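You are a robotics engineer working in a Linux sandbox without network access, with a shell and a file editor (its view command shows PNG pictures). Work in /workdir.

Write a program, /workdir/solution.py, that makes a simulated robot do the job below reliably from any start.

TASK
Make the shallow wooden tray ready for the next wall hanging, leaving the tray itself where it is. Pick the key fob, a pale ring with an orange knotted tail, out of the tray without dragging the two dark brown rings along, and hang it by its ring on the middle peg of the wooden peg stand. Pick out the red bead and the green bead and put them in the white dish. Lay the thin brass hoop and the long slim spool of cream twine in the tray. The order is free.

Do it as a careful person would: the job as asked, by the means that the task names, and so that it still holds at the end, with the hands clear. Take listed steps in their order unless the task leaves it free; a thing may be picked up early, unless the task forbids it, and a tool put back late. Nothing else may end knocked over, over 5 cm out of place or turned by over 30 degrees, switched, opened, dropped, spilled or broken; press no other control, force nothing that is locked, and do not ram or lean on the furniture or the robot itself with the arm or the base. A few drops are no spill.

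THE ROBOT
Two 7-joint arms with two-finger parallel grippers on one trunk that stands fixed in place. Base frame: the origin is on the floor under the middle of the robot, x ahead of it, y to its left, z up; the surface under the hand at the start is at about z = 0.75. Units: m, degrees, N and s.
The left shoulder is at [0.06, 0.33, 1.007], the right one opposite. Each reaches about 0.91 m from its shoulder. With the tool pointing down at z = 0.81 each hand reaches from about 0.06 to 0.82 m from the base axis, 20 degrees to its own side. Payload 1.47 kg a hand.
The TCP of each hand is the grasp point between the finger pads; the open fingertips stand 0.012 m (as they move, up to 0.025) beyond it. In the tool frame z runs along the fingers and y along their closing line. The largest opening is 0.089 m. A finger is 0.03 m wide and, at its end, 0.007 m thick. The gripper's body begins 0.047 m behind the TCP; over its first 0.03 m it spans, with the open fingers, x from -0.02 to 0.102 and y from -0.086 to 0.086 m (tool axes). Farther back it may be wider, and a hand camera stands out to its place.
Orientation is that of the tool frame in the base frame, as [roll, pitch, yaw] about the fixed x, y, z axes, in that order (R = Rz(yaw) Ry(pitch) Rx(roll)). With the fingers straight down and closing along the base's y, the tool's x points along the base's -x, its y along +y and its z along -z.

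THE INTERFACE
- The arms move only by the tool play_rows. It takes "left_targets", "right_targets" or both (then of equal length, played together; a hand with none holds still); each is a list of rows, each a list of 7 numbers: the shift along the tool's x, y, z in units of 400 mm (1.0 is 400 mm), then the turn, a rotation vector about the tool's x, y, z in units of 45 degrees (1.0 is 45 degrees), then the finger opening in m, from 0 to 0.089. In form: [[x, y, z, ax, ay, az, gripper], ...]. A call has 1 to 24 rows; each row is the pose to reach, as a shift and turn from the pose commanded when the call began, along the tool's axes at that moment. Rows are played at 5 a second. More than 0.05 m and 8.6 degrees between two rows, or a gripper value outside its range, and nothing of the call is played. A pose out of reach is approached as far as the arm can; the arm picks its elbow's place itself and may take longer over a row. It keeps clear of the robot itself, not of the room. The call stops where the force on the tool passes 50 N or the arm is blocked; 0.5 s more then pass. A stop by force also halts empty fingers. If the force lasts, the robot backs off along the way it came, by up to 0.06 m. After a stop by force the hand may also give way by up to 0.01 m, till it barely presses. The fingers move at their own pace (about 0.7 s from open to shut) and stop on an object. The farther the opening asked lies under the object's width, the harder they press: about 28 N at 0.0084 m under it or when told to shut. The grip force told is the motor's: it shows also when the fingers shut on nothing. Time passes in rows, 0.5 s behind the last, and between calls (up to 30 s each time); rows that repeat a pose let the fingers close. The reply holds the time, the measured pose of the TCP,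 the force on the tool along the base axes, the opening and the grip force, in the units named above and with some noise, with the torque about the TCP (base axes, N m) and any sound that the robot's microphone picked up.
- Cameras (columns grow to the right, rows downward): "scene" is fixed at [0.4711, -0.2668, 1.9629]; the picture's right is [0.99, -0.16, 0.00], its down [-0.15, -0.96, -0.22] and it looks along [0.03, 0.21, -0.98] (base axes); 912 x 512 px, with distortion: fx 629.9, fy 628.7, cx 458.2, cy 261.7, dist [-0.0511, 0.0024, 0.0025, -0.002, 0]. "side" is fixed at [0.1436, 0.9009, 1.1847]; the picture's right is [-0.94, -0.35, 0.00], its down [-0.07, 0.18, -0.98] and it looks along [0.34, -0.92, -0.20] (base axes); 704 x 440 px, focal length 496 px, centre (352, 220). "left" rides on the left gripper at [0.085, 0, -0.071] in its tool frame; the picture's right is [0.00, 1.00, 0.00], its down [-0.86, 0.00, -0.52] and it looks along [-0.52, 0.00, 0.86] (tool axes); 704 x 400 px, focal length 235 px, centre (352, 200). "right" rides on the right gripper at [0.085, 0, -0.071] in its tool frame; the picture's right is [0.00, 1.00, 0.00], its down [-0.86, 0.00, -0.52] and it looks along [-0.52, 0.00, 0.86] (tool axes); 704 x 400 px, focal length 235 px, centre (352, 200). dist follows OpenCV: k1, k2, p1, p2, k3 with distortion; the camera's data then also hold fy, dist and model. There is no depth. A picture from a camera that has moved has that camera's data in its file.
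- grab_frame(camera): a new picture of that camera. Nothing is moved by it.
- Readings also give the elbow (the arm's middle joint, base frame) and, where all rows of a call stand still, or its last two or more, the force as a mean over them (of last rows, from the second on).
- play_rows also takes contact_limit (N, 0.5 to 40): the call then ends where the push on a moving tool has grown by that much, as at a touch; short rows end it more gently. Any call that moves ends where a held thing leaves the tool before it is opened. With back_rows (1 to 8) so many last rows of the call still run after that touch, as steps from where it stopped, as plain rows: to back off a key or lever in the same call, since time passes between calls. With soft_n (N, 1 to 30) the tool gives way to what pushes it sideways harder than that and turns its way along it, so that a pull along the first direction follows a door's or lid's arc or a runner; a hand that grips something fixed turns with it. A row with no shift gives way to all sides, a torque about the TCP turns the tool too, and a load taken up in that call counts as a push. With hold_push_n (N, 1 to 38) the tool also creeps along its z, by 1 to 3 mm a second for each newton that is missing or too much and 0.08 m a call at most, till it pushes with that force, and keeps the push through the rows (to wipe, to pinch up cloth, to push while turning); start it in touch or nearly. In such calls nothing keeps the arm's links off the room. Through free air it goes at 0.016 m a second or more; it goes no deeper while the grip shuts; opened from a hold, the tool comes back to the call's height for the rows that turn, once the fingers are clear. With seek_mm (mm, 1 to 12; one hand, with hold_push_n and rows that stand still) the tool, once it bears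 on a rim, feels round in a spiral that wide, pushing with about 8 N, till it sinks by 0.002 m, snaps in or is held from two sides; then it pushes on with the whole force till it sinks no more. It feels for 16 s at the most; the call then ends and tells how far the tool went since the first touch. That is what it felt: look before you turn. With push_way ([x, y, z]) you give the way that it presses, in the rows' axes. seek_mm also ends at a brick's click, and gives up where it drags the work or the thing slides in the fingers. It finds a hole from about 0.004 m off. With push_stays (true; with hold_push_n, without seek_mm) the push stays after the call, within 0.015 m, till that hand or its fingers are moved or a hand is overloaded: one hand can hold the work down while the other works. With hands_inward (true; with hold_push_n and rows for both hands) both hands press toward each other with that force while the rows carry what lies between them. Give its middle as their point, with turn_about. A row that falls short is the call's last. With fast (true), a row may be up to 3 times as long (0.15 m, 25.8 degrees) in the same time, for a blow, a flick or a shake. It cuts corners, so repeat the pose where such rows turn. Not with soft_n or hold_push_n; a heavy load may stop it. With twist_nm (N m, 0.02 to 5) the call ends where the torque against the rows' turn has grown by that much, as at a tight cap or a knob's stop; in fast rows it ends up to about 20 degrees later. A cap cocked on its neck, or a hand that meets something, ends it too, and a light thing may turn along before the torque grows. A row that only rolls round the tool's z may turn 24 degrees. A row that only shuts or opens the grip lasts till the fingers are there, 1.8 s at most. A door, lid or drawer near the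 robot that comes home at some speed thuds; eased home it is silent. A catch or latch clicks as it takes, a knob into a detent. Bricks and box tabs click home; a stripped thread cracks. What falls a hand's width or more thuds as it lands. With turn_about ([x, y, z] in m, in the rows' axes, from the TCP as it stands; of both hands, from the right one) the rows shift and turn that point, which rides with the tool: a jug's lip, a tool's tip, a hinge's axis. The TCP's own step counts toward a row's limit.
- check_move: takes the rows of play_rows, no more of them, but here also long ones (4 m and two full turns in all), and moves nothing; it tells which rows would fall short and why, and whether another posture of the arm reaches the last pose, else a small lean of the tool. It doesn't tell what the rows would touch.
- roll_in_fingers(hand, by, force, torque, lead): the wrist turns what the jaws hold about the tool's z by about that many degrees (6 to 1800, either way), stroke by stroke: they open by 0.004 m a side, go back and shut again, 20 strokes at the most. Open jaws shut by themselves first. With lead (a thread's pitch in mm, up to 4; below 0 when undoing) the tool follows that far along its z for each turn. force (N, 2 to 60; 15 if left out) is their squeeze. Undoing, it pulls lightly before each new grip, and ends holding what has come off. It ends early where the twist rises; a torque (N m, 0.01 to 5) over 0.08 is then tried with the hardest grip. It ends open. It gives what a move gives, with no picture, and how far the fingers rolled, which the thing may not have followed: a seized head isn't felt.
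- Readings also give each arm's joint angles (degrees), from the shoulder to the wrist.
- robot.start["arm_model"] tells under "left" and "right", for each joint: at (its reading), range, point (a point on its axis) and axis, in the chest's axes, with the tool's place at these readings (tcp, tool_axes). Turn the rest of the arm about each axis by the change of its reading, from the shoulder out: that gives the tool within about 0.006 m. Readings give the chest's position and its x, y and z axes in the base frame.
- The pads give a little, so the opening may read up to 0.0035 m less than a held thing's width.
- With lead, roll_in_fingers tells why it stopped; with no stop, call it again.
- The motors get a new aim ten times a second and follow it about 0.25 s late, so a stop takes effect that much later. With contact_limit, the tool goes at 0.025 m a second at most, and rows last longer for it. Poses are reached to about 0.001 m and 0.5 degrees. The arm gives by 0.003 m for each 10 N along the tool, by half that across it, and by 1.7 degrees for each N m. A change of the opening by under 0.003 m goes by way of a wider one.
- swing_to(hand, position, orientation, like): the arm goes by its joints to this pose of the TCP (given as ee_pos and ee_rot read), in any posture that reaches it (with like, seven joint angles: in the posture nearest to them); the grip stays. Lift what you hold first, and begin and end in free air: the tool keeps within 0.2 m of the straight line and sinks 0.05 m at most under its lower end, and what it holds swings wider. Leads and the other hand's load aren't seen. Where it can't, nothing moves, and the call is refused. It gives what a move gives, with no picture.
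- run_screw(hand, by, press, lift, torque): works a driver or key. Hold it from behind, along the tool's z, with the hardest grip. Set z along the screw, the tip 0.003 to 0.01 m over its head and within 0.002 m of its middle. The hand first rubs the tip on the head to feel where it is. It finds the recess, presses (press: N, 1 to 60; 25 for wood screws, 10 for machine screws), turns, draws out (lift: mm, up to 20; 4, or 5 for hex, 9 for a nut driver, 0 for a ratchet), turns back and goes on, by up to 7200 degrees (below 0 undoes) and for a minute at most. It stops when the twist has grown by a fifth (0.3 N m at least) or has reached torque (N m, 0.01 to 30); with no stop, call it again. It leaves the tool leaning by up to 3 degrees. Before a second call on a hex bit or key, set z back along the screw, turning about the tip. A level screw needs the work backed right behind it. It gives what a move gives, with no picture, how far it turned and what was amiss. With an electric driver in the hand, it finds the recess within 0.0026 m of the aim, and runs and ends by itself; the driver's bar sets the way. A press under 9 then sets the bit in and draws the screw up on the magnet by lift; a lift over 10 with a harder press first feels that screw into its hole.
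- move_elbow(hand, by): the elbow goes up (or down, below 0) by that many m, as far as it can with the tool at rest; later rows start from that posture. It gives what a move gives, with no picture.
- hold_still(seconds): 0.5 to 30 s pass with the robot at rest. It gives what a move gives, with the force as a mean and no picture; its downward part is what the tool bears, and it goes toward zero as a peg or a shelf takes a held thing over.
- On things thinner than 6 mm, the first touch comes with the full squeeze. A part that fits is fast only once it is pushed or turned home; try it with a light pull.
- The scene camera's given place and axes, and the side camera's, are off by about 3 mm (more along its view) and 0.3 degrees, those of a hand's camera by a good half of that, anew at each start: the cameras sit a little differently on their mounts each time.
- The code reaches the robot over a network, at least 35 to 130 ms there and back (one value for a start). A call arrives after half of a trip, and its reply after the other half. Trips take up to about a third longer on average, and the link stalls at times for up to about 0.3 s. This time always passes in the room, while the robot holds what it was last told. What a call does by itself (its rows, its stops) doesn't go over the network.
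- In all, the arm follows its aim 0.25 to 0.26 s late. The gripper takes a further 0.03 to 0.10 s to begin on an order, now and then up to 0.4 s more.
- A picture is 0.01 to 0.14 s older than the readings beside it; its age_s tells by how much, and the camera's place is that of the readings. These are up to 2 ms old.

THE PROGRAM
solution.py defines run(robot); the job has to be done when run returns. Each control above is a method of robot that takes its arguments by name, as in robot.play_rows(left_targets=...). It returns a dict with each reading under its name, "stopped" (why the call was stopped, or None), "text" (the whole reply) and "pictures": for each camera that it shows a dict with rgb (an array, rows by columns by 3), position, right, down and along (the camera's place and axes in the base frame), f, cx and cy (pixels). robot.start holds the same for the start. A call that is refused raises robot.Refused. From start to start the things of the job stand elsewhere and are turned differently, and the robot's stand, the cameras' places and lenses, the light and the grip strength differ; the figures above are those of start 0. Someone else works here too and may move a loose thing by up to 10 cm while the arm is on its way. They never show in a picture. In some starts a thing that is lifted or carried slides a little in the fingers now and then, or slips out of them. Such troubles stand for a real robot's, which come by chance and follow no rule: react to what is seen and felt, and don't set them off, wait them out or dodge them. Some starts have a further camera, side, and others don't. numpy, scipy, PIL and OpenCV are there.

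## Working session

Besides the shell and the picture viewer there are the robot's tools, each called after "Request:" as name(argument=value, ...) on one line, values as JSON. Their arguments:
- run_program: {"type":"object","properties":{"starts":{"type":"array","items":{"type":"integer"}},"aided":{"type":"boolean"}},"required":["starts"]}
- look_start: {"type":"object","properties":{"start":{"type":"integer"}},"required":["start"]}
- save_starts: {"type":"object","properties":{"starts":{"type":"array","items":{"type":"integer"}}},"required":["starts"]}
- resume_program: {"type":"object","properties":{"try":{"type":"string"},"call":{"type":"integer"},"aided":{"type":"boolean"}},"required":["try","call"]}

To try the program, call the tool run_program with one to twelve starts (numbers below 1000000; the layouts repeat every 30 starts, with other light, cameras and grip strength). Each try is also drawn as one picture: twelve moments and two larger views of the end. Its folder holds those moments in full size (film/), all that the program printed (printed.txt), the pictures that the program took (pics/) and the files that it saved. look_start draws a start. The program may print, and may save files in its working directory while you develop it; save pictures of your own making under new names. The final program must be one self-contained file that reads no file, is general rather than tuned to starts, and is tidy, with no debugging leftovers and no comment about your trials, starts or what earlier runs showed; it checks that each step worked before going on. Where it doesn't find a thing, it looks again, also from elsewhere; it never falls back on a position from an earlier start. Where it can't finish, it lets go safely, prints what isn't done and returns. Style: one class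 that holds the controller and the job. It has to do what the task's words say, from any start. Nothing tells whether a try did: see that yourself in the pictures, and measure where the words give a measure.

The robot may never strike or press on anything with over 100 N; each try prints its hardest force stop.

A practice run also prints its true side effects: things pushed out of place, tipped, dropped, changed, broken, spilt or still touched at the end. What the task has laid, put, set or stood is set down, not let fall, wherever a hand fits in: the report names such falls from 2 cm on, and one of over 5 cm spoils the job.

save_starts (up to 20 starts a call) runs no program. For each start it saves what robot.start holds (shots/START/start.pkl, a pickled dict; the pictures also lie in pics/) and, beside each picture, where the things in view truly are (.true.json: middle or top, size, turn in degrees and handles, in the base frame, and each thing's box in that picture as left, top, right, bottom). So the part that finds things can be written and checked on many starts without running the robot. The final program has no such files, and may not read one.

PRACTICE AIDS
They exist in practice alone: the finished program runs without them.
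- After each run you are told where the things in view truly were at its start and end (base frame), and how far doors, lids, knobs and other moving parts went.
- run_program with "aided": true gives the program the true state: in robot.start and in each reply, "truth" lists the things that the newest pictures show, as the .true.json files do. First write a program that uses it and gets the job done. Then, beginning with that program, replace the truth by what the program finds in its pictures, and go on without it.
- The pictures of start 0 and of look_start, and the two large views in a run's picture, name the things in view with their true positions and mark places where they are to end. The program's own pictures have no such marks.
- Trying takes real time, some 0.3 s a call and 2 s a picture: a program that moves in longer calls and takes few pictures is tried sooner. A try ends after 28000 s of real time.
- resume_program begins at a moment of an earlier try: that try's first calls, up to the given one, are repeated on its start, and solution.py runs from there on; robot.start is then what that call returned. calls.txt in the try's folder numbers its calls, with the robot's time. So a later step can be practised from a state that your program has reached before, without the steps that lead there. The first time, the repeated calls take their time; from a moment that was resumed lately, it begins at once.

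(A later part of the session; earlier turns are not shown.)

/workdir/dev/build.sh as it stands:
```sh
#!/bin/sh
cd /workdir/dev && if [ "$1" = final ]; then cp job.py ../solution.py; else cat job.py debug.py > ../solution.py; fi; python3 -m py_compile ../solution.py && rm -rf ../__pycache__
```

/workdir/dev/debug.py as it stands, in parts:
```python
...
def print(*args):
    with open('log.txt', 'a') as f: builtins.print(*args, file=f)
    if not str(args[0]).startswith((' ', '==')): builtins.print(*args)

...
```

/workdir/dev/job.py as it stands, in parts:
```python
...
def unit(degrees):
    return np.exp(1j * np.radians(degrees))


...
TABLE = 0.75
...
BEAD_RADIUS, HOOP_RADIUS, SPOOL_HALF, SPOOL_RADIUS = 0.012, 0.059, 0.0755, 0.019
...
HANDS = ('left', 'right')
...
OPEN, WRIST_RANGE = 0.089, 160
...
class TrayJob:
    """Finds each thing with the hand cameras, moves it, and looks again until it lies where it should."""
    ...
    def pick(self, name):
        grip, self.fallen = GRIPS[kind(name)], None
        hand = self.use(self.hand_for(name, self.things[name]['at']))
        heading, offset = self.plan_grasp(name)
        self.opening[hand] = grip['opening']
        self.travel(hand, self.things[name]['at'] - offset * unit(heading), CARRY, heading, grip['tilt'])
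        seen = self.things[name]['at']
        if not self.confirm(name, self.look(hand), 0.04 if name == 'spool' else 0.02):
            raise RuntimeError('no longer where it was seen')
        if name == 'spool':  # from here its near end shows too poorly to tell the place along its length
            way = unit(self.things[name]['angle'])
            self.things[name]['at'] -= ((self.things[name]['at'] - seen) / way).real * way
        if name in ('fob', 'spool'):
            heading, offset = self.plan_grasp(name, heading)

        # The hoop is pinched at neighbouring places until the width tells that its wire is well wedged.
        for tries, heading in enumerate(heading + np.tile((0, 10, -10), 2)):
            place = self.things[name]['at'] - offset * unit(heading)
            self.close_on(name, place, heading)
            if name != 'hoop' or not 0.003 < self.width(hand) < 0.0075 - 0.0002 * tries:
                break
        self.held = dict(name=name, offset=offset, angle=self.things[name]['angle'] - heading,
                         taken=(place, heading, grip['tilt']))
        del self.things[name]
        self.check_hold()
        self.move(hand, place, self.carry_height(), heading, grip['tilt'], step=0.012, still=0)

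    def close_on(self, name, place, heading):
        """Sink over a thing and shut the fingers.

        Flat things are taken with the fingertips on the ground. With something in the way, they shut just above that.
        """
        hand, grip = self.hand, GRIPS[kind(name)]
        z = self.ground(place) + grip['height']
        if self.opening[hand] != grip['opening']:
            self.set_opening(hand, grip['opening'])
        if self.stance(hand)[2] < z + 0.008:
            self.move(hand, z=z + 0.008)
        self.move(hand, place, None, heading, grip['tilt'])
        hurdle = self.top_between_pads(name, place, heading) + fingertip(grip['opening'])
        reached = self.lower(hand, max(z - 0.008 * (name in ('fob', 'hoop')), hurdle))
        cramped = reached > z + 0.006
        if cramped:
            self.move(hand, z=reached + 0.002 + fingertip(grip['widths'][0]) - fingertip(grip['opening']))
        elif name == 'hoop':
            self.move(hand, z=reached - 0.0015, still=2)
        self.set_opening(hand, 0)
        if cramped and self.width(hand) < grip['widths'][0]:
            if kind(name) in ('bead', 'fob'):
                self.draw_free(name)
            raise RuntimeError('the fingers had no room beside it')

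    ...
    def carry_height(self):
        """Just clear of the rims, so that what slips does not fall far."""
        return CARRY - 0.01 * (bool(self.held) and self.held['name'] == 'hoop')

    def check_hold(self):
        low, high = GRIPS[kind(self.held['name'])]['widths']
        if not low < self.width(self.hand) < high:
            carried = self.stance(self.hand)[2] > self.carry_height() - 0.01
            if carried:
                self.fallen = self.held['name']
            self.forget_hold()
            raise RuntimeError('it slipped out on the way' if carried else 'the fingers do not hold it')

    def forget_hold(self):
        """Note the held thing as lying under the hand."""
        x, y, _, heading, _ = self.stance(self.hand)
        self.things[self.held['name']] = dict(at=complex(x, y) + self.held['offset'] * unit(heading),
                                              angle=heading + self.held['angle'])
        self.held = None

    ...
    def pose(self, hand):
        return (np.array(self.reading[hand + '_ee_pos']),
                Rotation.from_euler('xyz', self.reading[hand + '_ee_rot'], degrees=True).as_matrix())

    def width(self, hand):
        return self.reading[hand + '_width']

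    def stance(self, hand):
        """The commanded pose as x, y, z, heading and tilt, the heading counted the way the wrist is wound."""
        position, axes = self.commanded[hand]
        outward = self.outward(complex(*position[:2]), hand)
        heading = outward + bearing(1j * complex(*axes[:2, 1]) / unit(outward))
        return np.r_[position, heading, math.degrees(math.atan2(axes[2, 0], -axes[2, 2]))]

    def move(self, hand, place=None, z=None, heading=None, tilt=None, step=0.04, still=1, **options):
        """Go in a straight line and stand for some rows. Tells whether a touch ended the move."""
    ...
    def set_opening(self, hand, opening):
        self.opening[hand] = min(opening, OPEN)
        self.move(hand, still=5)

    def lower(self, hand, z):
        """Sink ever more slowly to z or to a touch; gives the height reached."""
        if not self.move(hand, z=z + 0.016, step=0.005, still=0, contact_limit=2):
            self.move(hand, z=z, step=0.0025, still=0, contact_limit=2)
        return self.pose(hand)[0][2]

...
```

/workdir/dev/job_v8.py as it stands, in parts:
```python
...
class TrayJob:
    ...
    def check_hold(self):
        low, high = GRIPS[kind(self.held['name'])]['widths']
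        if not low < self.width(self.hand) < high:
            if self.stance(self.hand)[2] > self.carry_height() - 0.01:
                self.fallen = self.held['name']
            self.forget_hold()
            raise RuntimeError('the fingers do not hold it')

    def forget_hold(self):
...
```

```bash
cd /workdir/dev; python3 - <<'E'
s=open('job.py').read()
def rep(a,b):
    global s
    assert s.count(a)==1,a
    s=s.replace(a,b)
rep("z=reached - 0.0015, still=2","z=reached - 0.0011, still=2")
rep("""            carried = self.stance(self.hand)[2] > self.carry_height() - 0.01
            if carried:
                self.fallen = self.held['name']
            self.forget_hold()
            raise RuntimeError('it slipped out on the way' if carried else 'the fingers do not hold it')
""","""            if self.stance(self.hand)[2] > self.carry_height() - 0.01:
                self.fallen = self.held['name']
            self.forget_hold()
            raise RuntimeError(trouble)
""")
rep("def check_hold(self):","def check_hold(self, trouble='it slipped out of the fingers'):")
rep("""        del self.things[name]
        self.check_hold()
""","""        del self.things[name]
        self.check_hold('the fingers missed it')
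""")
open('job.py','w').write(s)
E
cp job.py job_v9.py; ./build.sh final; diff job_v8.py ../solution.py; python3 -m pyflakes ../solution.py 2>&1 | head; python3 -c "print([n%30 for n in (8026,31456,90034,150055,222236,307587,444448,555569,610022,700008,808091,901235)])"
```

```text
91a92
> FOLDED = 0.25  # with the hand much nearer to its shoulder than this, the arm meets itself
206c207
<         self.check_hold()
---
>         self.check_hold('the fingers missed it')
218c219,221
<         self.move(hand, place, max(self.stance(hand)[2], z + 0.003), heading, grip['tilt'])
---
>         if self.stance(hand)[2] < z + 0.008:
>             self.move(hand, z=z + 0.008)
>         self.move(hand, place, None, heading, grip['tilt'])
225c228
<             self.move(hand, z=reached - 0.0015, still=2)
---
>             self.move(hand, z=reached - 0.0011, still=2)
373c376
<     def check_hold(self):
---
>     def check_hold(self, trouble='it slipped out of the fingers'):
379c382
<             raise RuntimeError('the fingers do not hold it')
---
>             raise RuntimeError(trouble)
481c484,485
<             rooms = [self.room(clearance, thing['at'] - reach, heading, grip['opening']) for clearance in clearances]
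---
>             place = thing['at'] - reach
>             rooms = [self.room(clearance, place, heading, grip['opening']) for clearance in clearances]
483c487,488
<                     - max(self.top_between_pads(name, thing['at'] - reach, heading) - TABLE, 0)
---
>                     - max(self.top_between_pads(name, place, heading) - TABLE, 0)
>                     - 0.5 * max(FOLDED - abs(place - self.shoulder[self.hand]), 0)
613c618
<         back = ahead + (z + rise - TRAY_RIM) * math.tan(math.radians(tilt - 15))
---
>         back = min(ahead + (z + rise - TRAY_RIM) * math.tan(math.radians(tilt - 15)), distance - FOLDED)
python3.13: No module named pyflakes
[16, 16, 4, 25, 26, 27, 28, 29, 2, 18, 11, 5]
```

Request:
run_program(starts=[8026,31456,90034,150055,222236,307587,444448,555569,610022,700008,808091,901235])

```text
start 8026: the program ran to its end; ended at 262 s after 126 calls; force stops 0; side effects: none; picture: runs/037_start8026/film.png
truly, at the start (base frame, m): knotted key fob middle [0.324, 0.055, 0.761], turned 178.0 degrees; middle peg top [0.675, -0.18, 1.138], turned -90.0 degrees; wooden bead middle [0.247, 0.028, 0.767], turned 88.0 degrees; bead dish middle [0.51, -0.08, 0.767], turned 90.0 degrees; wooden bead middle [0.25, 0.092, 0.767], turned 88.0 degrees; brass hoop middle [0.251, -0.314, 0.752], turned -2.0 degrees; ring tray top [0.287, 0.016, 0.755], turned 88.0 degrees; twine spool middle [0.664, 0.27, 0.77], turned -124.0 degrees; ring tray middle [0.287, 0.016, 0.763], turned 88.0 degrees; small wooden ring middle [0.324, -0.065, 0.761], turned 88.0 degrees; large wooden ring middle [0.249, -0.058, 0.761], turned 88.0 degrees
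truly, at the end (base frame, m): knotted key fob middle [0.683, -0.178, 1.079], turned -91.0 degrees; middle peg top [0.675, -0.18, 1.138], turned -90.0 degrees; wooden bead middle [0.493, -0.108, 0.766], turned 104.0 degrees; bead dish middle [0.51, -0.08, 0.767], turned 90.0 degrees; wooden bead middle [0.542, -0.066, 0.766], turned 114.0 degrees; brass hoop middle [0.282, 0.065, 0.758], turned -2.0 degrees; ring tray top [0.287, 0.016, 0.755], turned 88.0 degrees; twine spool middle [0.294, 0.043, 0.777], turned -152.0 degrees; ring tray middle [0.287, 0.016, 0.763], turned 88.0 degrees; small wooden ring middle [0.324, -0.065, 0.761], turned 88.0 degrees; large wooden ring middle [0.249, -0.058, 0.761], turned 88.0 degrees; half-knotted macrame middle [0.382, 0.533, 0.762], turned 90.0 degrees; working cord middle [0.353, 0.388, 0.752]; working cord middle [0.362, 0.379, 0.752]; working cord middle [0.37, 0.371, 0.752]; working cord middle [0.386, 0.364, 0.752]
truly, parts that move: phone side button slides from 0 (shut) to 1 (open) mm: -0 at the start, -0 to -0 on the way, -0 at the end
All is in its place.

start 31456: the program ran to its end; ended at 268 s after 126 calls; force stops 0; side effects: none; picture: runs/037_start31456/film.png
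truly, at the start (base frame, m): knotted key fob middle [0.324, 0.055, 0.761], turned 178.0 degrees; middle peg top [0.675, -0.18, 1.138], turned -90.0 degrees; wooden bead middle [0.247, 0.028, 0.767], turned 88.0 degrees; bead dish middle [0.51, -0.08, 0.767], turned 90.0 degrees; wooden bead middle [0.25, 0.092, 0.767], turned 88.0 degrees; brass hoop middle [0.251, -0.314, 0.752], turned -2.0 degrees; ring tray top [0.287, 0.016, 0.755], turned 88.0 degrees; twine spool middle [0.664, 0.27, 0.77], turned -124.0 degrees; ring tray middle [0.287, 0.016, 0.763], turned 88.0 degrees; small wooden ring middle [0.324, -0.065, 0.761], turned 88.0 degrees; large wooden ring middle [0.249, -0.058, 0.761], turned 88.0 degrees
truly, at the end (base frame, m): knotted key fob middle [0.685, -0.18, 1.078], turned -90.0 degrees; middle peg top [0.675, -0.18, 1.138], turned -90.0 degrees; wooden bead middle [0.489, -0.103, 0.766], turned 103.0 degrees; bead dish middle [0.51, -0.08, 0.767], turned 90.0 degrees; wooden bead middle [0.547, -0.063, 0.766], turned -26.0 degrees; brass hoop middle [0.281, 0.068, 0.758], turned -4.0 degrees; ring tray top [0.287, 0.016, 0.755], turned 88.0 degrees; twine spool middle [0.292, 0.049, 0.778], turned 154.0 degrees; ring tray middle [0.287, 0.016, 0.763], turned 88.0 degrees; small wooden ring middle [0.324, -0.065, 0.761], turned 88.0 degrees; large wooden ring middle [0.249, -0.058, 0.761], turned 88.0 degrees; half-knotted macrame middle [0.382, 0.533, 0.762], turned 90.0 degrees; working cord middle [0.353, 0.388, 0.752]; working cord middle [0.362, 0.379, 0.752]; working cord middle [0.37, 0.371, 0.752]; working cord middle [0.386, 0.364, 0.752]
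truly, parts that move: phone side button slides from 0 (shut) to 1 (open) mm: -0 at the start, -0 to -0 on the way, -0 at the end
The arm keeps its posture: it found no way there; nothing moved
All is in its place.

start 90034: the program ran to its end; ended at 270 s after 133 calls; force stops 0; side effects: none; picture: runs/037_start90034/film.png
truly, at the start (base frame, m): knotted key fob middle [0.355, 0.11, 0.761], turned 180.0 degrees; middle peg top [0.675, -0.13, 1.138], turned -90.0 degrees; wooden bead middle [0.28, 0.08, 0.767], turned 90.0 degrees; bead dish middle [0.51, -0.03, 0.767], turned 90.0 degrees; wooden bead middle [0.28, 0.145, 0.767], turned 90.0 degrees; brass hoop middle [0.389, -0.274, 0.752], turned 122.0 degrees; ring tray top [0.32, 0.07, 0.755], turned 90.0 degrees; twine spool middle [0.664, 0.32, 0.77], turned -124.0 degrees; ring tray middle [0.32, 0.07, 0.763], turned 90.0 degrees; small wooden ring middle [0.36, -0.01, 0.761], turned 90.0 degrees; large wooden ring middle [0.285, -0.005, 0.761], turned 90.0 degrees
truly, at the end (base frame, m): knotted key fob middle [0.69, -0.131, 1.078], turned -90.0 degrees; middle peg top [0.675, -0.13, 1.138], turned -90.0 degrees; wooden bead middle [0.49, -0.055, 0.766], turned 109.0 degrees; bead dish middle [0.51, -0.03, 0.767], turned 90.0 degrees; wooden bead middle [0.551, -0.019, 0.766], turned -14.0 degrees; brass hoop middle [0.332, 0.115, 0.758], turned 120.0 degrees; ring tray top [0.32, 0.07, 0.755], turned 90.0 degrees; twine spool middle [0.321, 0.11, 0.778], turned -130.0 degrees; ring tray middle [0.32, 0.07, 0.763], turned 90.0 degrees; small wooden ring middle [0.36, -0.01, 0.761], turned 90.0 degrees; large wooden ring middle [0.285, -0.005, 0.761], turned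 90.0 degrees; working cord middle [0.362, 0.429, 0.752]; working cord middle [0.37, 0.421, 0.752]; working cord middle [0.353, 0.438, 0.752]; working cord middle [0.377, 0.413, 0.752]; working cord middle [0.386, 0.414, 0.752]
truly, parts that move: phone side button slides from 0 (shut) to 1 (open) mm: -0 at the start, -0 to -0 on the way, -0 at the end
All is in its place.

start 150055: the program ran to its end; ended at 269 s after 133 calls; force stops 0; side effects: none; picture: runs/037_start150055/film.png
truly, at the start (base frame, m): knotted key fob middle [0.318, 0.058, 0.761], turned 5.0 degrees; middle peg top [0.725, -0.13, 1.138], turned -90.0 degrees; wooden bead middle [0.391, 0.094, 0.767], turned -85.0 degrees; bead dish middle [0.56, -0.03, 0.767], turned 90.0 degrees; wooden bead middle [0.396, 0.03, 0.767], turned -85.0 degrees; brass hoop middle [0.415, -0.345, 0.752], turned 140.0 degrees; ring tray top [0.35, 0.101, 0.755], turned -85.0 degrees; twine spool middle [0.714, 0.32, 0.77], turned -124.0 degrees; ring tray middle [0.35, 0.101, 0.763], turned -85.0 degrees; small wooden ring middle [0.304, 0.177, 0.761], turned -85.0 degrees; large wooden ring middle [0.379, 0.179, 0.761], turned -85.0 degrees
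truly, at the end (base frame, m): knotted key fob middle [0.735, -0.13, 1.078], turned -90.0 degrees; middle peg top [0.725, -0.13, 1.138], turned -90.0 degrees; wooden bead middle [0.543, -0.05, 0.766], turned -67.0 degrees; bead dish middle [0.56, -0.03, 0.767], turned 90.0 degrees; wooden bead middle [0.591, -0.015, 0.766], turned -66.0 degrees; brass hoop middle [0.346, 0.058, 0.758], turned 140.0 degrees; ring tray top [0.35, 0.101, 0.755], turned -85.0 degrees; twine spool middle [0.348, 0.058, 0.778], turned -124.0 degrees; ring tray middle [0.35, 0.101, 0.763], turned -85.0 degrees; small wooden ring middle [0.303, 0.177, 0.761], turned -85.0 degrees; large wooden ring middle [0.379, 0.179, 0.761], turned -85.0 degrees; working cord middle [0.403, 0.438, 0.752]; working cord middle [0.412, 0.429, 0.752]; working cord middle [0.42, 0.421, 0.752]; working cord middle [0.427, 0.413, 0.752]; working cord middle [0.436, 0.414, 0.752]
truly, parts that move: phone side button slides from 0 (shut) to 1 (open) mm: -0 at the start, -0 to -0 on the way, -0 at the end
All is in its place.

start 222236: the program ran to its end; ended at 263 s after 126 calls; force stops 0; side effects: none; picture: runs/037_start222236/film.png
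truly, at the start (base frame, m): knotted key fob middle [0.248, -0.079, 0.761], turned 8.0 degrees; middle peg top [0.675, -0.18, 1.138], turned -90.0 degrees; wooden bead middle [0.318, -0.039, 0.767], turned -82.0 degrees; bead dish middle [0.51, -0.08, 0.767], turned 90.0 degrees; wooden bead middle [0.327, -0.103, 0.767], turned -82.0 degrees; brass hoop middle [0.319, -0.308, 0.752], turned 173.0 degrees; ring tray top [0.277, -0.035, 0.755], turned -82.0 degrees; twine spool middle [0.664, 0.27, 0.77], turned -124.0 degrees; ring tray middle [0.277, -0.035, 0.763], turned -82.0 degrees; small wooden ring middle [0.226, 0.039, 0.761], turned -82.0 degrees; large wooden ring middle [0.301, 0.044, 0.761], turned -82.0 degrees
truly, at the end (base frame, m): knotted key fob middle [0.685, -0.182, 1.079], turned -89.0 degrees; middle peg top [0.675, -0.18, 1.138], turned -90.0 degrees; wooden bead middle [0.488, -0.104, 0.766], turned -68.0 degrees; bead dish middle [0.51, -0.08, 0.767], turned 90.0 degrees; wooden bead middle [0.541, -0.072, 0.766], turned -64.0 degrees; brass hoop middle [0.278, -0.084, 0.758], turned 173.0 degrees; ring tray top [0.279, -0.034, 0.755], turned -81.0 degrees; twine spool middle [0.275, -0.076, 0.778], turned -134.0 degrees; ring tray middle [0.279, -0.034, 0.763], turned -81.0 degrees; small wooden ring middle [0.227, 0.039, 0.761], turned -81.0 degrees; large wooden ring middle [0.302, 0.046, 0.761], turned -81.0 degrees; half-knotted macrame middle [0.382, 0.533, 0.762], turned 90.0 degrees; working cord middle [0.353, 0.388, 0.752]; working cord middle [0.362, 0.379, 0.752]; working cord middle [0.37, 0.371, 0.752]; working cord middle [0.386, 0.364, 0.752]
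truly, parts that move: phone side button slides from 0 (shut) to 1 (open) mm: -0 at the start, -0 to -0 on the way, -0 at the end
All is in its place.

start 307587: the program ran to its end; ended at 246 s after 119 calls; force stops 0; side effects: none; picture: runs/037_start307587/film.png
truly, at the start (base frame, m): knotted key fob middle [0.312, 0.012, 0.761], turned 7.0 degrees; middle peg top [0.725, -0.18, 1.138], turned -90.0 degrees; wooden bead middle [0.383, 0.051, 0.767], turned -83.0 degrees; bead dish middle [0.56, -0.08, 0.767], turned 90.0 degrees; wooden bead middle [0.391, -0.014, 0.767], turned -83.0 degrees; brass hoop middle [0.351, -0.279, 0.752], turned 99.0 degrees; ring tray top [0.342, 0.056, 0.755], turned -83.0 degrees; twine spool middle [0.714, 0.27, 0.77], turned -124.0 degrees; ring tray middle [0.342, 0.056, 0.763], turned -83.0 degrees; small wooden ring middle [0.293, 0.131, 0.761], turned -83.0 degrees; large wooden ring middle [0.368, 0.135, 0.761], turned -83.0 degrees
truly, at the end (base frame, m): knotted key fob middle [0.73, -0.178, 1.079], turned -91.0 degrees; middle peg top [0.725, -0.18, 1.138], turned -90.0 degrees; wooden bead middle [0.543, -0.108, 0.766], turned -68.0 degrees; bead dish middle [0.56, -0.08, 0.767], turned 90.0 degrees; wooden bead middle [0.594, -0.071, 0.766], turned -69.0 degrees; brass hoop middle [0.343, 0.008, 0.758], turned 98.0 degrees; ring tray top [0.343, 0.056, 0.755], turned -83.0 degrees; twine spool middle [0.335, 0.015, 0.778], turned -139.0 degrees; ring tray middle [0.343, 0.056, 0.763], turned -83.0 degrees; small wooden ring middle [0.293, 0.131, 0.761], turned -83.0 degrees; large wooden ring middle [0.368, 0.135, 0.761], turned -83.0 degrees; working cord middle [0.403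, 0.388, 0.752]; working cord middle [0.412, 0.379, 0.752]; half-knotted macrame middle [0.432, 0.533, 0.762], turned 90.0 degrees; working cord middle [0.42, 0.371, 0.752]; working cord middle [0.427, 0.363, 0.752]
truly, parts that move: phone side button slides from 0 (shut) to 1 (open) mm: -0 at the start, -0 to -0 on the way, -0 at the end
All is in its place.

start 444448: the program ran to its end; ended at 324 s after 174 calls; force stops 0; side effects: none; picture: runs/037_start444448/film.png
truly, at the start (base frame, m): knotted key fob middle [0.401, -0.007, 0.761], turned -178.0 degrees; middle peg top [0.725, -0.18, 1.138], turned -90.0 degrees; wooden bead middle [0.327, -0.039, 0.767], turned 92.0 degrees; bead dish middle [0.56, -0.08, 0.767], turned 90.0 degrees; wooden bead middle [0.324, 0.025, 0.767], turned 92.0 degrees; brass hoop middle [0.371, -0.423, 0.752], turned -42.0 degrees; ring tray top [0.367, -0.048, 0.755], turned 92.0 degrees; twine spool middle [0.714, 0.27, 0.77], turned -124.0 degrees; ring tray middle [0.367, -0.048, 0.763], turned 92.0 degrees; small wooden ring middle [0.41, -0.126, 0.761], turned 92.0 degrees; large wooden ring middle [0.335, -0.124, 0.761], turned 92.0 degrees
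truly, at the end (base frame, m): knotted key fob middle [0.734, -0.18, 1.078], turned -90.0 degrees; middle peg top [0.725, -0.18, 1.138], turned -90.0 degrees; wooden bead middle [0.544, -0.103, 0.766], turned 118.0 degrees; bead dish middle [0.56, -0.08, 0.767], turned 90.0 degrees; wooden bead middle [0.591, -0.068, 0.766], turned 150.0 degrees; brass hoop middle [0.378, -0.003, 0.758], turned -48.0 degrees; ring tray top [0.367, -0.048, 0.755], turned 92.0 degrees; twine spool middle [0.372, -0.016, 0.779], turned -166.0 degrees; ring tray middle [0.367, -0.048, 0.763], turned 92.0 degrees; small wooden ring middle [0.41, -0.127, 0.761], turned 92.0 degrees; large wooden ring middle [0.335, -0.124, 0.761], turned 92.0 degrees; working cord middle [0.403, 0.388, 0.752]; working cord middle [0.412, 0.379, 0.752]; half-knotted macrame middle [0.432, 0.533, 0.762], turned 90.0 degrees; working cord middle [0.42, 0.371, 0.752]; working cord middle [0.427, 0.363, 0.752]
truly, parts that move: phone side button slides from 0 (shut) to 1 (open) mm: -0 at the start, -0 to -0 on the way, -0 at the end
hoop: it slipped out of the fingers.
hoop: the fingers missed it.
hoop: the fingers missed it.
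hoop: the fingers missed it.
All is in its place.

start 555569: the program ran to its end; ended at 261 s after 128 calls; force stops 0; side effects: none; picture: runs/037_start555569/film.png
truly, at the start (base frame, m): knotted key fob middle [0.455, 0.06, 0.761], turned -180.0 degrees; middle peg top [0.775, -0.18, 1.138], turned -90.0 degrees; wooden bead middle [0.38, 0.03, 0.767], turned 90.0 degrees; bead dish middle [0.61, -0.08, 0.767], turned 90.0 degrees; wooden bead middle [0.38, 0.095, 0.767], turned 90.0 degrees; brass hoop middle [0.404, -0.43, 0.752], turned -89.0 degrees; ring tray top [0.42, 0.02, 0.755], turned 90.0 degrees; twine spool middle [0.764, 0.27, 0.77], turned -124.0 degrees; ring tray middle [0.42, 0.02, 0.763], turned 90.0 degrees; small wooden ring middle [0.46, -0.06, 0.761], turned 90.0 degrees; large wooden ring middle [0.385, -0.055, 0.761], turned 90.0 degrees
truly, at the end (base frame, m): knotted key fob middle [0.785, -0.178, 1.079], turned -91.0 degrees; middle peg top [0.775, -0.18, 1.138], turned -90.0 degrees; wooden bead middle [0.595, -0.106, 0.766], turned 114.0 degrees; bead dish middle [0.61, -0.08, 0.767], turned 90.0 degrees; wooden bead middle [0.642, -0.069, 0.766], turned 95.0 degrees; brass hoop middle [0.431, 0.064, 0.758], turned -91.0 degrees; ring tray top [0.42, 0.02, 0.755], turned 90.0 degrees; twine spool middle [0.422, 0.064, 0.779], turned -130.0 degrees; ring tray middle [0.42, 0.02, 0.763], turned 90.0 degrees; small wooden ring middle [0.46, -0.06, 0.761], turned 90.0 degrees; large wooden ring middle [0.385, -0.055, 0.761], turned 90.0 degrees; working cord middle [0.453, 0.388, 0.752]; working cord middle [0.462, 0.379, 0.752]; working cord middle [0.349, 0.484, 0.738]; working cord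 middle [0.47, 0.371, 0.752]; working cord middle [0.343, 0.514, 0.741]
truly, parts that move: phone side button slides from 0 (shut) to 1 (open) mm: -0 at the start, -0 to -0 on the way, -0 at the end
All is in its place.

start 610022: the program ran to its end; ended at 292 s after 148 calls; force stops 0; side effects: none; picture: runs/037_start610022/film.png
truly, at the start (base frame, m): knotted key fob middle [0.323, 0.063, 0.761], turned 0.0 degrees; middle peg top [0.725, -0.13, 1.138], turned -90.0 degrees; wooden bead middle [0.398, 0.093, 0.767], turned -90.0 degrees; bead dish middle [0.56, -0.03, 0.767], turned 90.0 degrees; wooden bead middle [0.398, 0.028, 0.767], turned -90.0 degrees; brass hoop middle [0.329, -0.338, 0.752], turned -113.0 degrees; ring tray top [0.358, 0.103, 0.755], turned -90.0 degrees; twine spool middle [0.714, 0.32, 0.77], turned -124.0 degrees; ring tray middle [0.358, 0.103, 0.763], turned -90.0 degrees; small wooden ring middle [0.318, 0.183, 0.761], turned -90.0 degrees; large wooden ring middle [0.393, 0.178, 0.761], turned -90.0 degrees
truly, at the end (base frame, m): knotted key fob middle [0.738, -0.13, 1.078], turned -91.0 degrees; middle peg top [0.725, -0.13, 1.138], turned -90.0 degrees; wooden bead middle [0.545, -0.054, 0.766], turned -59.0 degrees; bead dish middle [0.56, -0.03, 0.767], turned 90.0 degrees; wooden bead middle [0.592, -0.019, 0.766], turned -60.0 degrees; brass hoop middle [0.349, 0.056, 0.758], turned -114.0 degrees; ring tray top [0.358, 0.103, 0.755], turned -90.0 degrees; twine spool middle [0.36, 0.058, 0.778], turned -134.0 degrees; ring tray middle [0.358, 0.103, 0.763], turned -90.0 degrees; small wooden ring middle [0.318, 0.183, 0.761], turned -90.0 degrees; large wooden ring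 middle [0.393, 0.178, 0.761], turned -90.0 degrees; working cord middle [0.403, 0.438, 0.752]; working cord middle [0.412, 0.429, 0.752]; working cord middle [0.42, 0.421, 0.752]; working cord middle [0.427, 0.413, 0.752]; working cord middle [0.436, 0.414, 0.752]
truly, parts that move: phone side button slides from 0 (shut) to 1 (open) mm: -0 at the start, -0 to -0 on the way, -0 at the end
hoop: it slipped out of the fingers.
All is in its place.

start 700008: the program ran to its end; ended at 258 s after 124 calls; force stops 0; side effects: none; picture: runs/037_start700008/film.png
truly, at the start (base frame, m): knotted key fob middle [0.239, -0.04, 0.761], turned -5.0 degrees; middle peg top [0.675, -0.18, 1.138], turned -90.0 degrees; wooden bead middle [0.316, -0.016, 0.767], turned -95.0 degrees; bead dish middle [0.51, -0.08, 0.767], turned 90.0 degrees; wooden bead middle [0.311, -0.081, 0.767], turned -95.0 degrees; brass hoop middle [0.355, -0.35, 0.752], turned 97.0 degrees; ring tray top [0.277, -0.003, 0.755], turned -95.0 degrees; twine spool middle [0.664, 0.27, 0.77], turned -124.0 degrees; ring tray middle [0.277, -0.003, 0.763], turned -95.0 degrees; small wooden ring middle [0.244, 0.08, 0.761], turned -95.0 degrees; large wooden ring middle [0.318, 0.069, 0.761], turned -95.0 degrees
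truly, at the end (base frame, m): knotted key fob middle [0.687, -0.181, 1.078], turned -90.0 degrees; middle peg top [0.675, -0.18, 1.138], turned -90.0 degrees; wooden bead middle [0.492, -0.104, 0.766], turned -69.0 degrees; bead dish middle [0.51, -0.08, 0.767], turned 90.0 degrees; wooden bead middle [0.541, -0.068, 0.766], turned -56.0 degrees; brass hoop middle [0.262, -0.051, 0.758], turned 97.0 degrees; ring tray top [0.276, -0.003, 0.755], turned -95.0 degrees; twine spool middle [0.258, -0.038, 0.778], turned -153.0 degrees; ring tray middle [0.276, -0.003, 0.763], turned -95.0 degrees; small wooden ring middle [0.243, 0.08, 0.761], turned -95.0 degrees; large wooden ring middle [0.318, 0.069, 0.761], turned -95.0 degrees; half-knotted macrame middle [0.382, 0.533, 0.762], turned 90.0 degrees; working cord middle [0.353, 0.388, 0.752]; working cord middle [0.362, 0.379, 0.752]; working cord middle [0.37, 0.371, 0.752]; working cord middle [0.386, 0.364, 0.752]
truly, parts that move: phone side button slides from 0 (shut) to 1 (open) mm: -0 at the start, -0 to -0 on the way, -0 at the end
All is in its place.

start 808091: the program ran to its end; ended at 269 s after 126 calls; force stops 0; side effects: none; picture: runs/037_start808091/film.png
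truly, at the start (base frame, m): knotted key fob middle [0.405, 0.01, 0.761], turned 180.0 degrees; middle peg top [0.725, -0.23, 1.138], turned -90.0 degrees; wooden bead middle [0.33, -0.02, 0.767], turned 90.0 degrees; bead dish middle [0.56, -0.13, 0.767], turned 90.0 degrees; wooden bead middle [0.33, 0.045, 0.767], turned 90.0 degrees; brass hoop middle [0.335, -0.252, 0.752], turned 148.0 degrees; ring tray top [0.37, -0.03, 0.755], turned 90.0 degrees; twine spool middle [0.714, 0.22, 0.77], turned -124.0 degrees; ring tray middle [0.37, -0.03, 0.763], turned 90.0 degrees; small wooden ring middle [0.41, -0.11, 0.761], turned 90.0 degrees; large wooden ring middle [0.335, -0.105, 0.761], turned 90.0 degrees
truly, at the end (base frame, m): knotted key fob middle [0.736, -0.231, 1.078], turned -89.0 degrees; middle peg top [0.725, -0.23, 1.138], turned -90.0 degrees; wooden bead middle [0.544, -0.153, 0.766], turned 107.0 degrees; bead dish middle [0.56, -0.13, 0.767], turned 90.0 degrees; wooden bead middle [0.589, -0.119, 0.766], turned 79.0 degrees; brass hoop middle [0.382, 0.016, 0.758], turned 148.0 degrees; ring tray top [0.37, -0.03, 0.755], turned 90.0 degrees; twine spool middle [0.37, 0.012, 0.778], turned -129.0 degrees; ring tray middle [0.37, -0.03, 0.763], turned 90.0 degrees; small wooden ring middle [0.41, -0.11, 0.761], turned 90.0 degrees; large wooden ring middle [0.335, -0.105, 0.761], turned 90.0 degrees; half-knotted macrame middle [0.432, 0.483, 0.762], turned 90.0 degrees; working cord middle [0.403, 0.338, 0.752]; working cord middle [0.412, 0.329, 0.752]; working cord middle [0.3, 0.434, 0.738]; working cord middle [0.42, 0.321, 0.752]
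truly, parts that move: phone side button slides from 0 (shut) to 1 (open) mm: -0 at the start, -0 to -0 on the way, -0 at the end
All is in its place.

start 901235: the program ran to its end; ended at 270 s after 131 calls; force stops 0; side effects: brass hoop was let fall 3 cm into its place; picture: runs/037_start901235/film.png
truly, at the start (base frame, m): knotted key fob middle [0.288, -0.076, 0.761], turned -1.0 degrees; middle peg top [0.725, -0.18, 1.138], turned -90.0 degrees; wooden bead middle [0.363, -0.047, 0.767], turned -91.0 degrees; bead dish middle [0.56, -0.08, 0.767], turned 90.0 degrees; wooden bead middle [0.362, -0.112, 0.767], turned -91.0 degrees; brass hoop middle [0.349, -0.265, 0.752], turned -11.0 degrees; ring tray top [0.323, -0.037, 0.755], turned -91.0 degrees; twine spool middle [0.714, 0.27, 0.77], turned -124.0 degrees; ring tray middle [0.323, -0.037, 0.763], turned -91.0 degrees; small wooden ring middle [0.284, 0.043, 0.761], turned -91.0 degrees; large wooden ring middle [0.359, 0.038, 0.761], turned -91.0 degrees
truly, at the end (base frame, m): knotted key fob middle [0.735, -0.178, 1.079], turned -91.0 degrees; middle peg top [0.725, -0.18, 1.138], turned -90.0 degrees; wooden bead middle [0.59, -0.069, 0.766], turned -50.0 degrees; bead dish middle [0.56, -0.08, 0.767], turned 90.0 degrees; wooden bead middle [0.545, -0.109, 0.766], turned -50.0 degrees; brass hoop middle [0.307, -0.074, 0.758], turned -13.0 degrees; ring tray top [0.323, -0.037, 0.755], turned -91.0 degrees; twine spool middle [0.32, -0.081, 0.779], turned -133.0 degrees; ring tray middle [0.323, -0.037, 0.763], turned -91.0 degrees; small wooden ring middle [0.284, 0.044, 0.761], turned -91.0 degrees; large wooden ring middle [0.359, 0.038, 0.761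], turned -91.0 degrees; working cord middle [0.403, 0.388, 0.752]; working cord middle [0.412, 0.379, 0.752]; half-knotted macrame middle [0.432, 0.533, 0.762], turned 90.0 degrees; working cord middle [0.42, 0.371, 0.752]; working cord middle [0.427, 0.363, 0.752]
truly, parts that move: phone side button slides from 0 (shut) to 1 (open) mm: -0 at the start, -0 to -0 on the way, -0 at the end
hoop: it slipped out of the fingers.
hoop: the fingers missed it.
All is in its place.
```

View /workdir/runs/037_start901235/film.png

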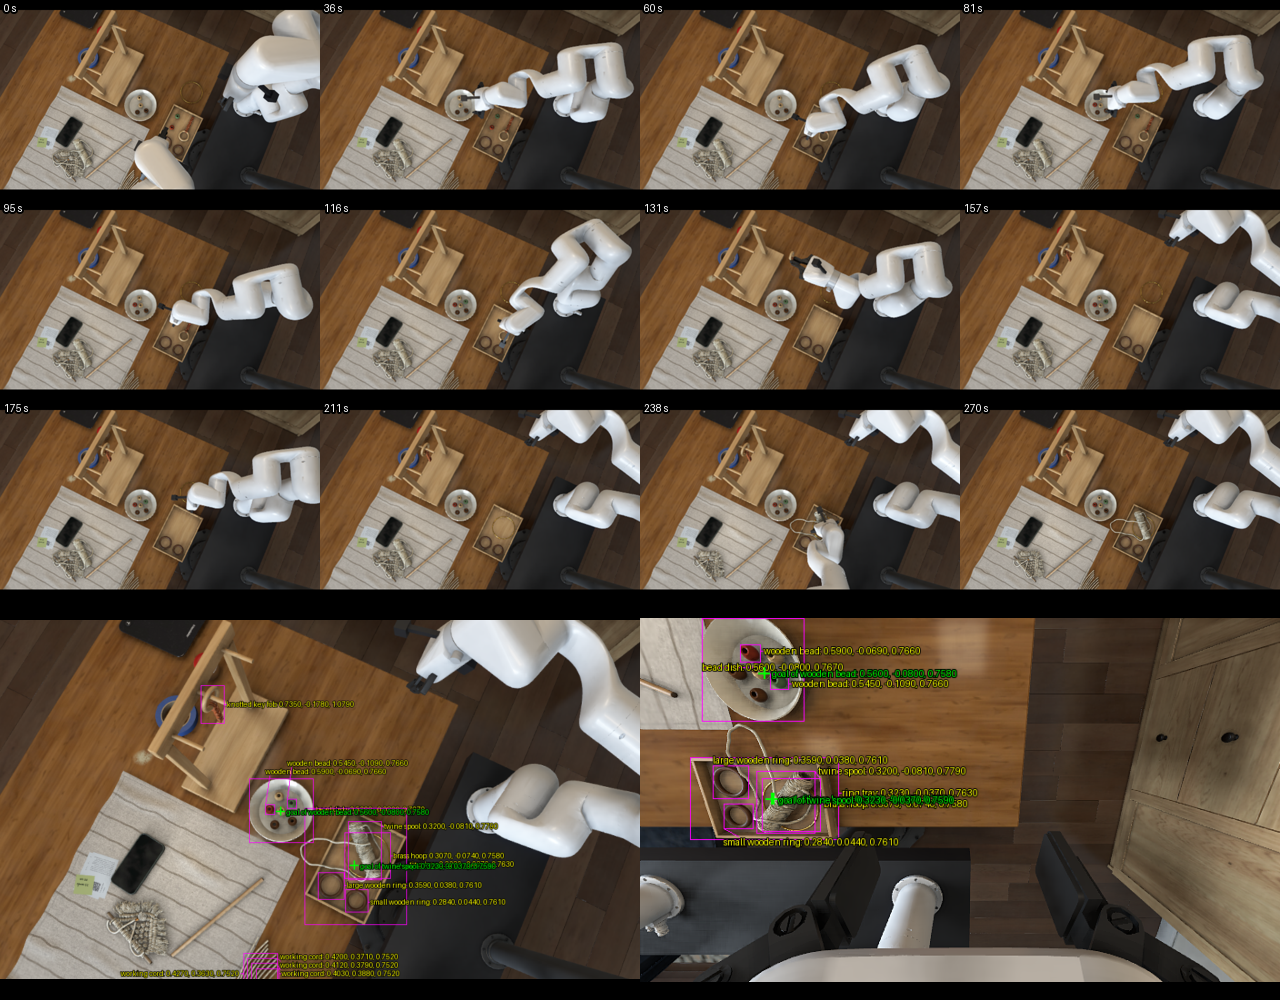

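```bash
cd /workdir; python3 - <<'E'
import glob,cv2,numpy as np,json
rows=[]
for s in ('444448','901235'):
    fs=sorted(glob.glob(f'runs/037_start{s}/pics/*_right.png'))
    print(s,[f.split('/')[-1][:3] for f in fs])
    fs=fs[16:][:12] if s=='444448' else fs[16:][:8]
    for f in fs:
        im=cv2.resize(cv2.imread(f),(440,250)); cv2.putText(im,s+' '+f.split('/')[-1][:3],(5,20),0,0.6,(0,255,255),2); rows.append(im)
while len(rows)%4: rows.append(np.zeros_like(rows[0]))
cv2.imwrite('dev/m1.png',np.vstack([np.hstack(rows[i:i+4]) for i in range(0,len(rows),4)]))
E
```

```text
444448 ['000', '009', '012', '014', '017', '025', '034', '037', '039', '048', '057', '059', '063', '073', '075', '084', '088', '090', '102', '105', '115', '117', '127', '129', '140', '142', '159', '166', '193', '195', '197', '200', '203', '205']
901235 ['000', '009', '012', '014', '017', '025', '034', '036', '039', '047', '056', '058', '061', '071', '073', '082', '086', '088', '109', '111', '121', '144', '146', '149', '151', '155', '157']
```

View /workdir/dev/m1.png

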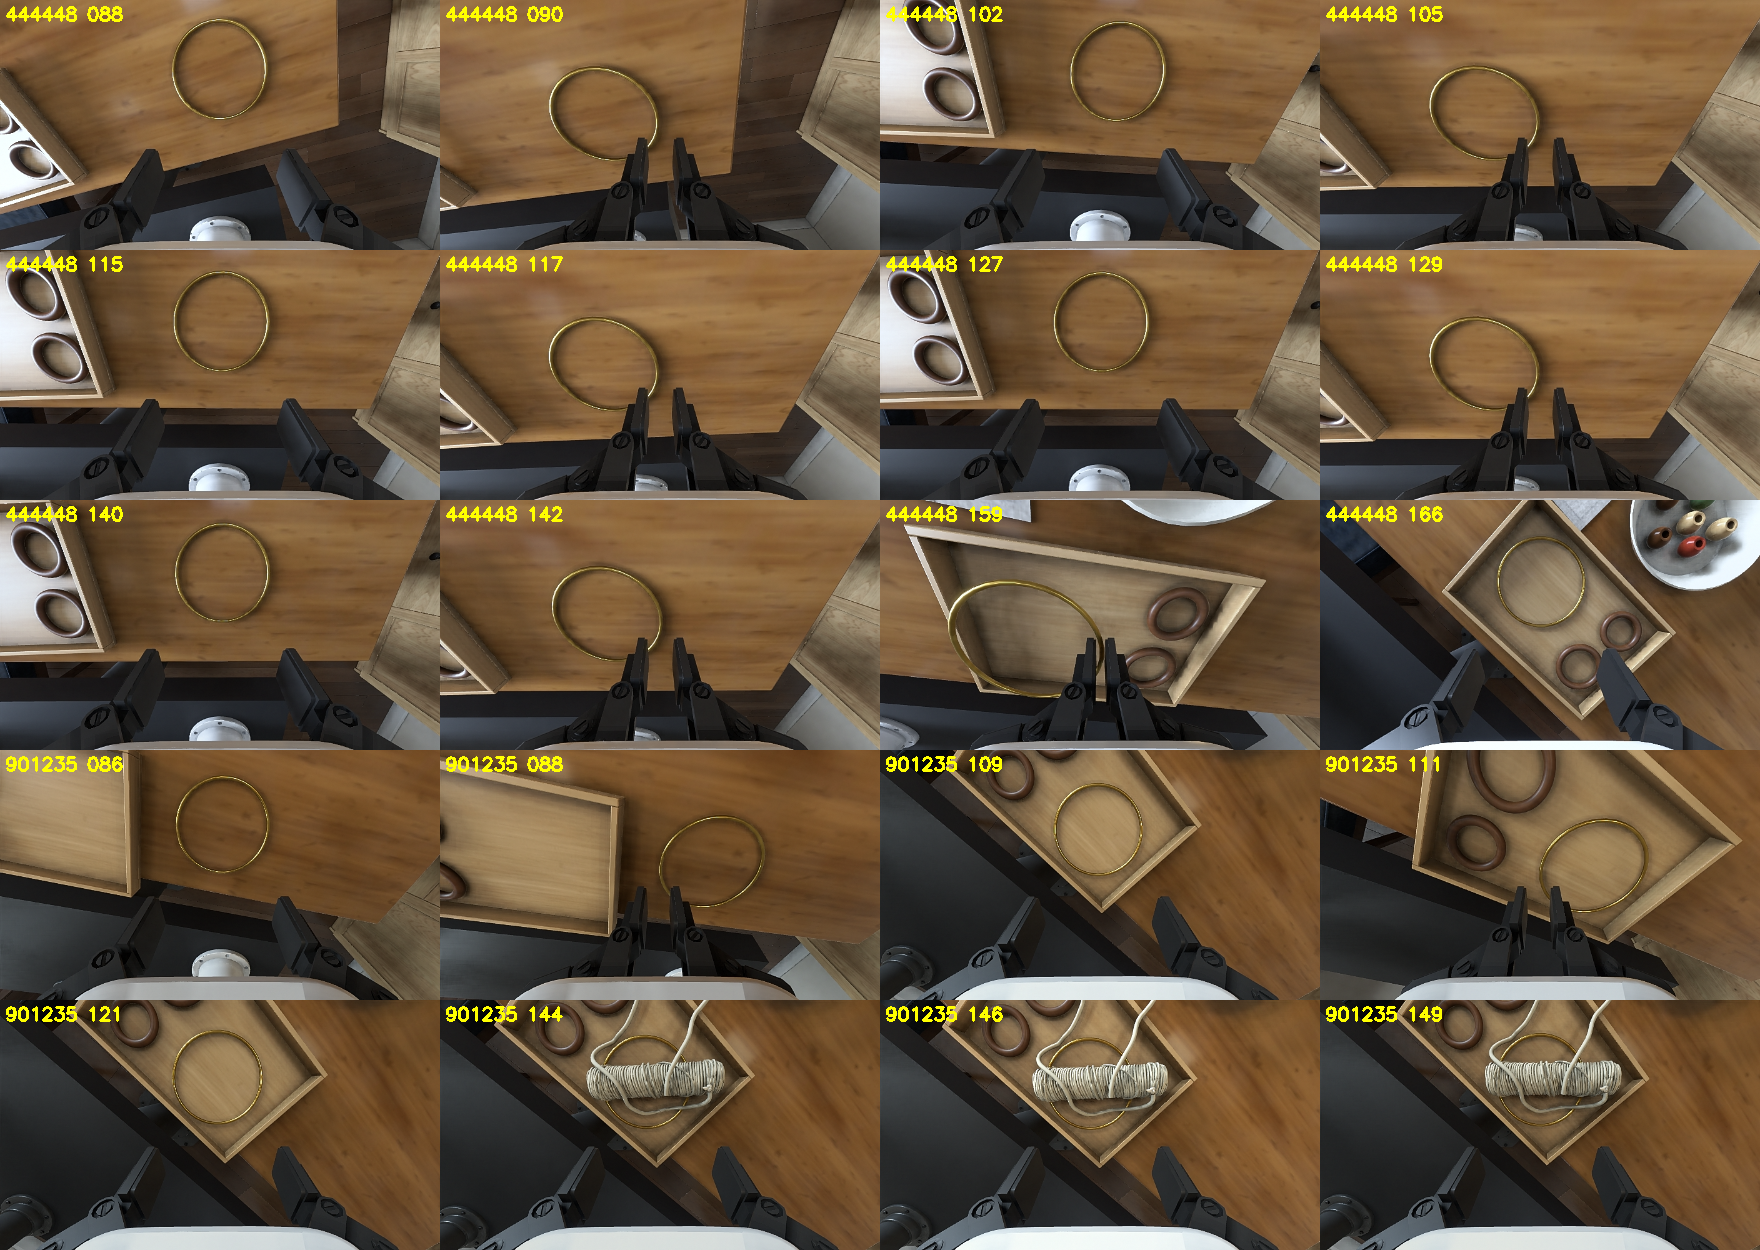

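```bash
cd /workdir; sed -n 66,100p runs/037_start444448/calls.txt | tr '\n' ';'; cat > dev/probe.py <<'E'


def run(robot):
    self = TrayJob.__new__(TrayJob)
    self.robot, self.reading = robot, robot.start
    self.shoulder = {'left': 0.06 + 0.33j, 'right': 0.06 - 0.33j}
    self.commanded = {hand: self.pose(hand) for hand in HANDS}
    self.opening = dict.fromkeys(HANDS, OPEN); self.held = None; hand = self.hand = 'right'; self.things = {}
    rng = np.random.default_rng(2)
    def hoop():
        return [complex(*t['centre'][:2]) for t in self.reading['truth'] if t['name'] == 'brass hoop'][0]
    res = {}
    self.opening[hand] = 0.02
    depths = (0.0011, 0.0015, 0.002, 'push')
    home = 0.37 - 0.37j
    print(hoop(), self.stance(hand))
    side = 1j
    for i in range(160):
        depth = depths[i % 4]
        heading = rng.uniform(-14, 14)
        new = side if i % 8 else (1j if hoop().imag > home.imag else -1j)
        z = TABLE + 0.025
        place = hoop() + complex(*rng.normal(0, 0.0007, 2)) - new * HOOP_RADIUS * unit(heading)
        f0 = None
        try:
            self.move(hand, z=z + 0.008 if new == side and i else z + 0.03)
            side = new
            self.move(hand, place, None, heading, 0)
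            reached = self.lower(hand, z - 0.008)
            if depth == 'push':
                self.move(hand, still=5, hold_push_n=3.5)
                f0 = self.reading['right_force'][2]
                self.opening[hand] = 0
                self.move(hand, still=5, hold_push_n=3.5)
            else:
                self.move(hand, z=reached - depth, still=2)
                f0 = self.reading['right_force'][2]
                self.set_opening(hand, 0)
            res.setdefault(depth, []).append((f"{self.width(hand) * 1000:.1f}", round((reached - z) * 1000, 1), f0))
        except RuntimeError as e:
            res.setdefault(depth, []).append(('STOP' + str(e)[60:85], round((reached - z) * 1000, 1), f0))
        try: self.set_opening(hand, 0.02)
        except RuntimeError as e: print('open', e)
    for d in depths:
        print(d, ' '.join(r[0] for r in res[d]))
        print('    f0', ' '.join(str(r[2]) for r in res[d]))
        print('    high', [(k, r[1]) for k, r in enumerate(res[d]) if r[1] > 0.8])
E
cat dev/job.py dev/probe.py > solution.py
```

```text
66 156.0 s swing_to;67 158.4 s play_rows;68 158.4 s grab_frame;69 160.3 s play_rows;70 160.4 s grab_frame;71 161.4 s play_rows;72 163.8 s play_rows;73 165.4 s play_rows;74 166.5 s play_rows;75 168.7 s play_rows;76 170.1 s play_rows;77 171.8 s play_rows;78 173.3 s play_rows;79 174.3 s play_rows;80 175.8 s play_rows;81 175.9 s grab_frame;82 177.7 s play_rows;83 177.8 s grab_frame;84 178.9 s play_rows;85 181.2 s play_rows;86 182.8 s play_rows;87 184.0 s play_rows;88 185.5 s play_rows;89 187.5 s play_rows;90 189.3 s play_rows;91 190.8 s play_rows;92 190.8 s grab_frame;93 192.7 s play_rows;94 192.8 s grab_frame;95 193.8 s play_rows;96 196.1 s play_rows;97 197.8 s play_rows;98 198.9 s play_rows;99 200.8 s play_rows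;100 203.0 s play_rows;
```

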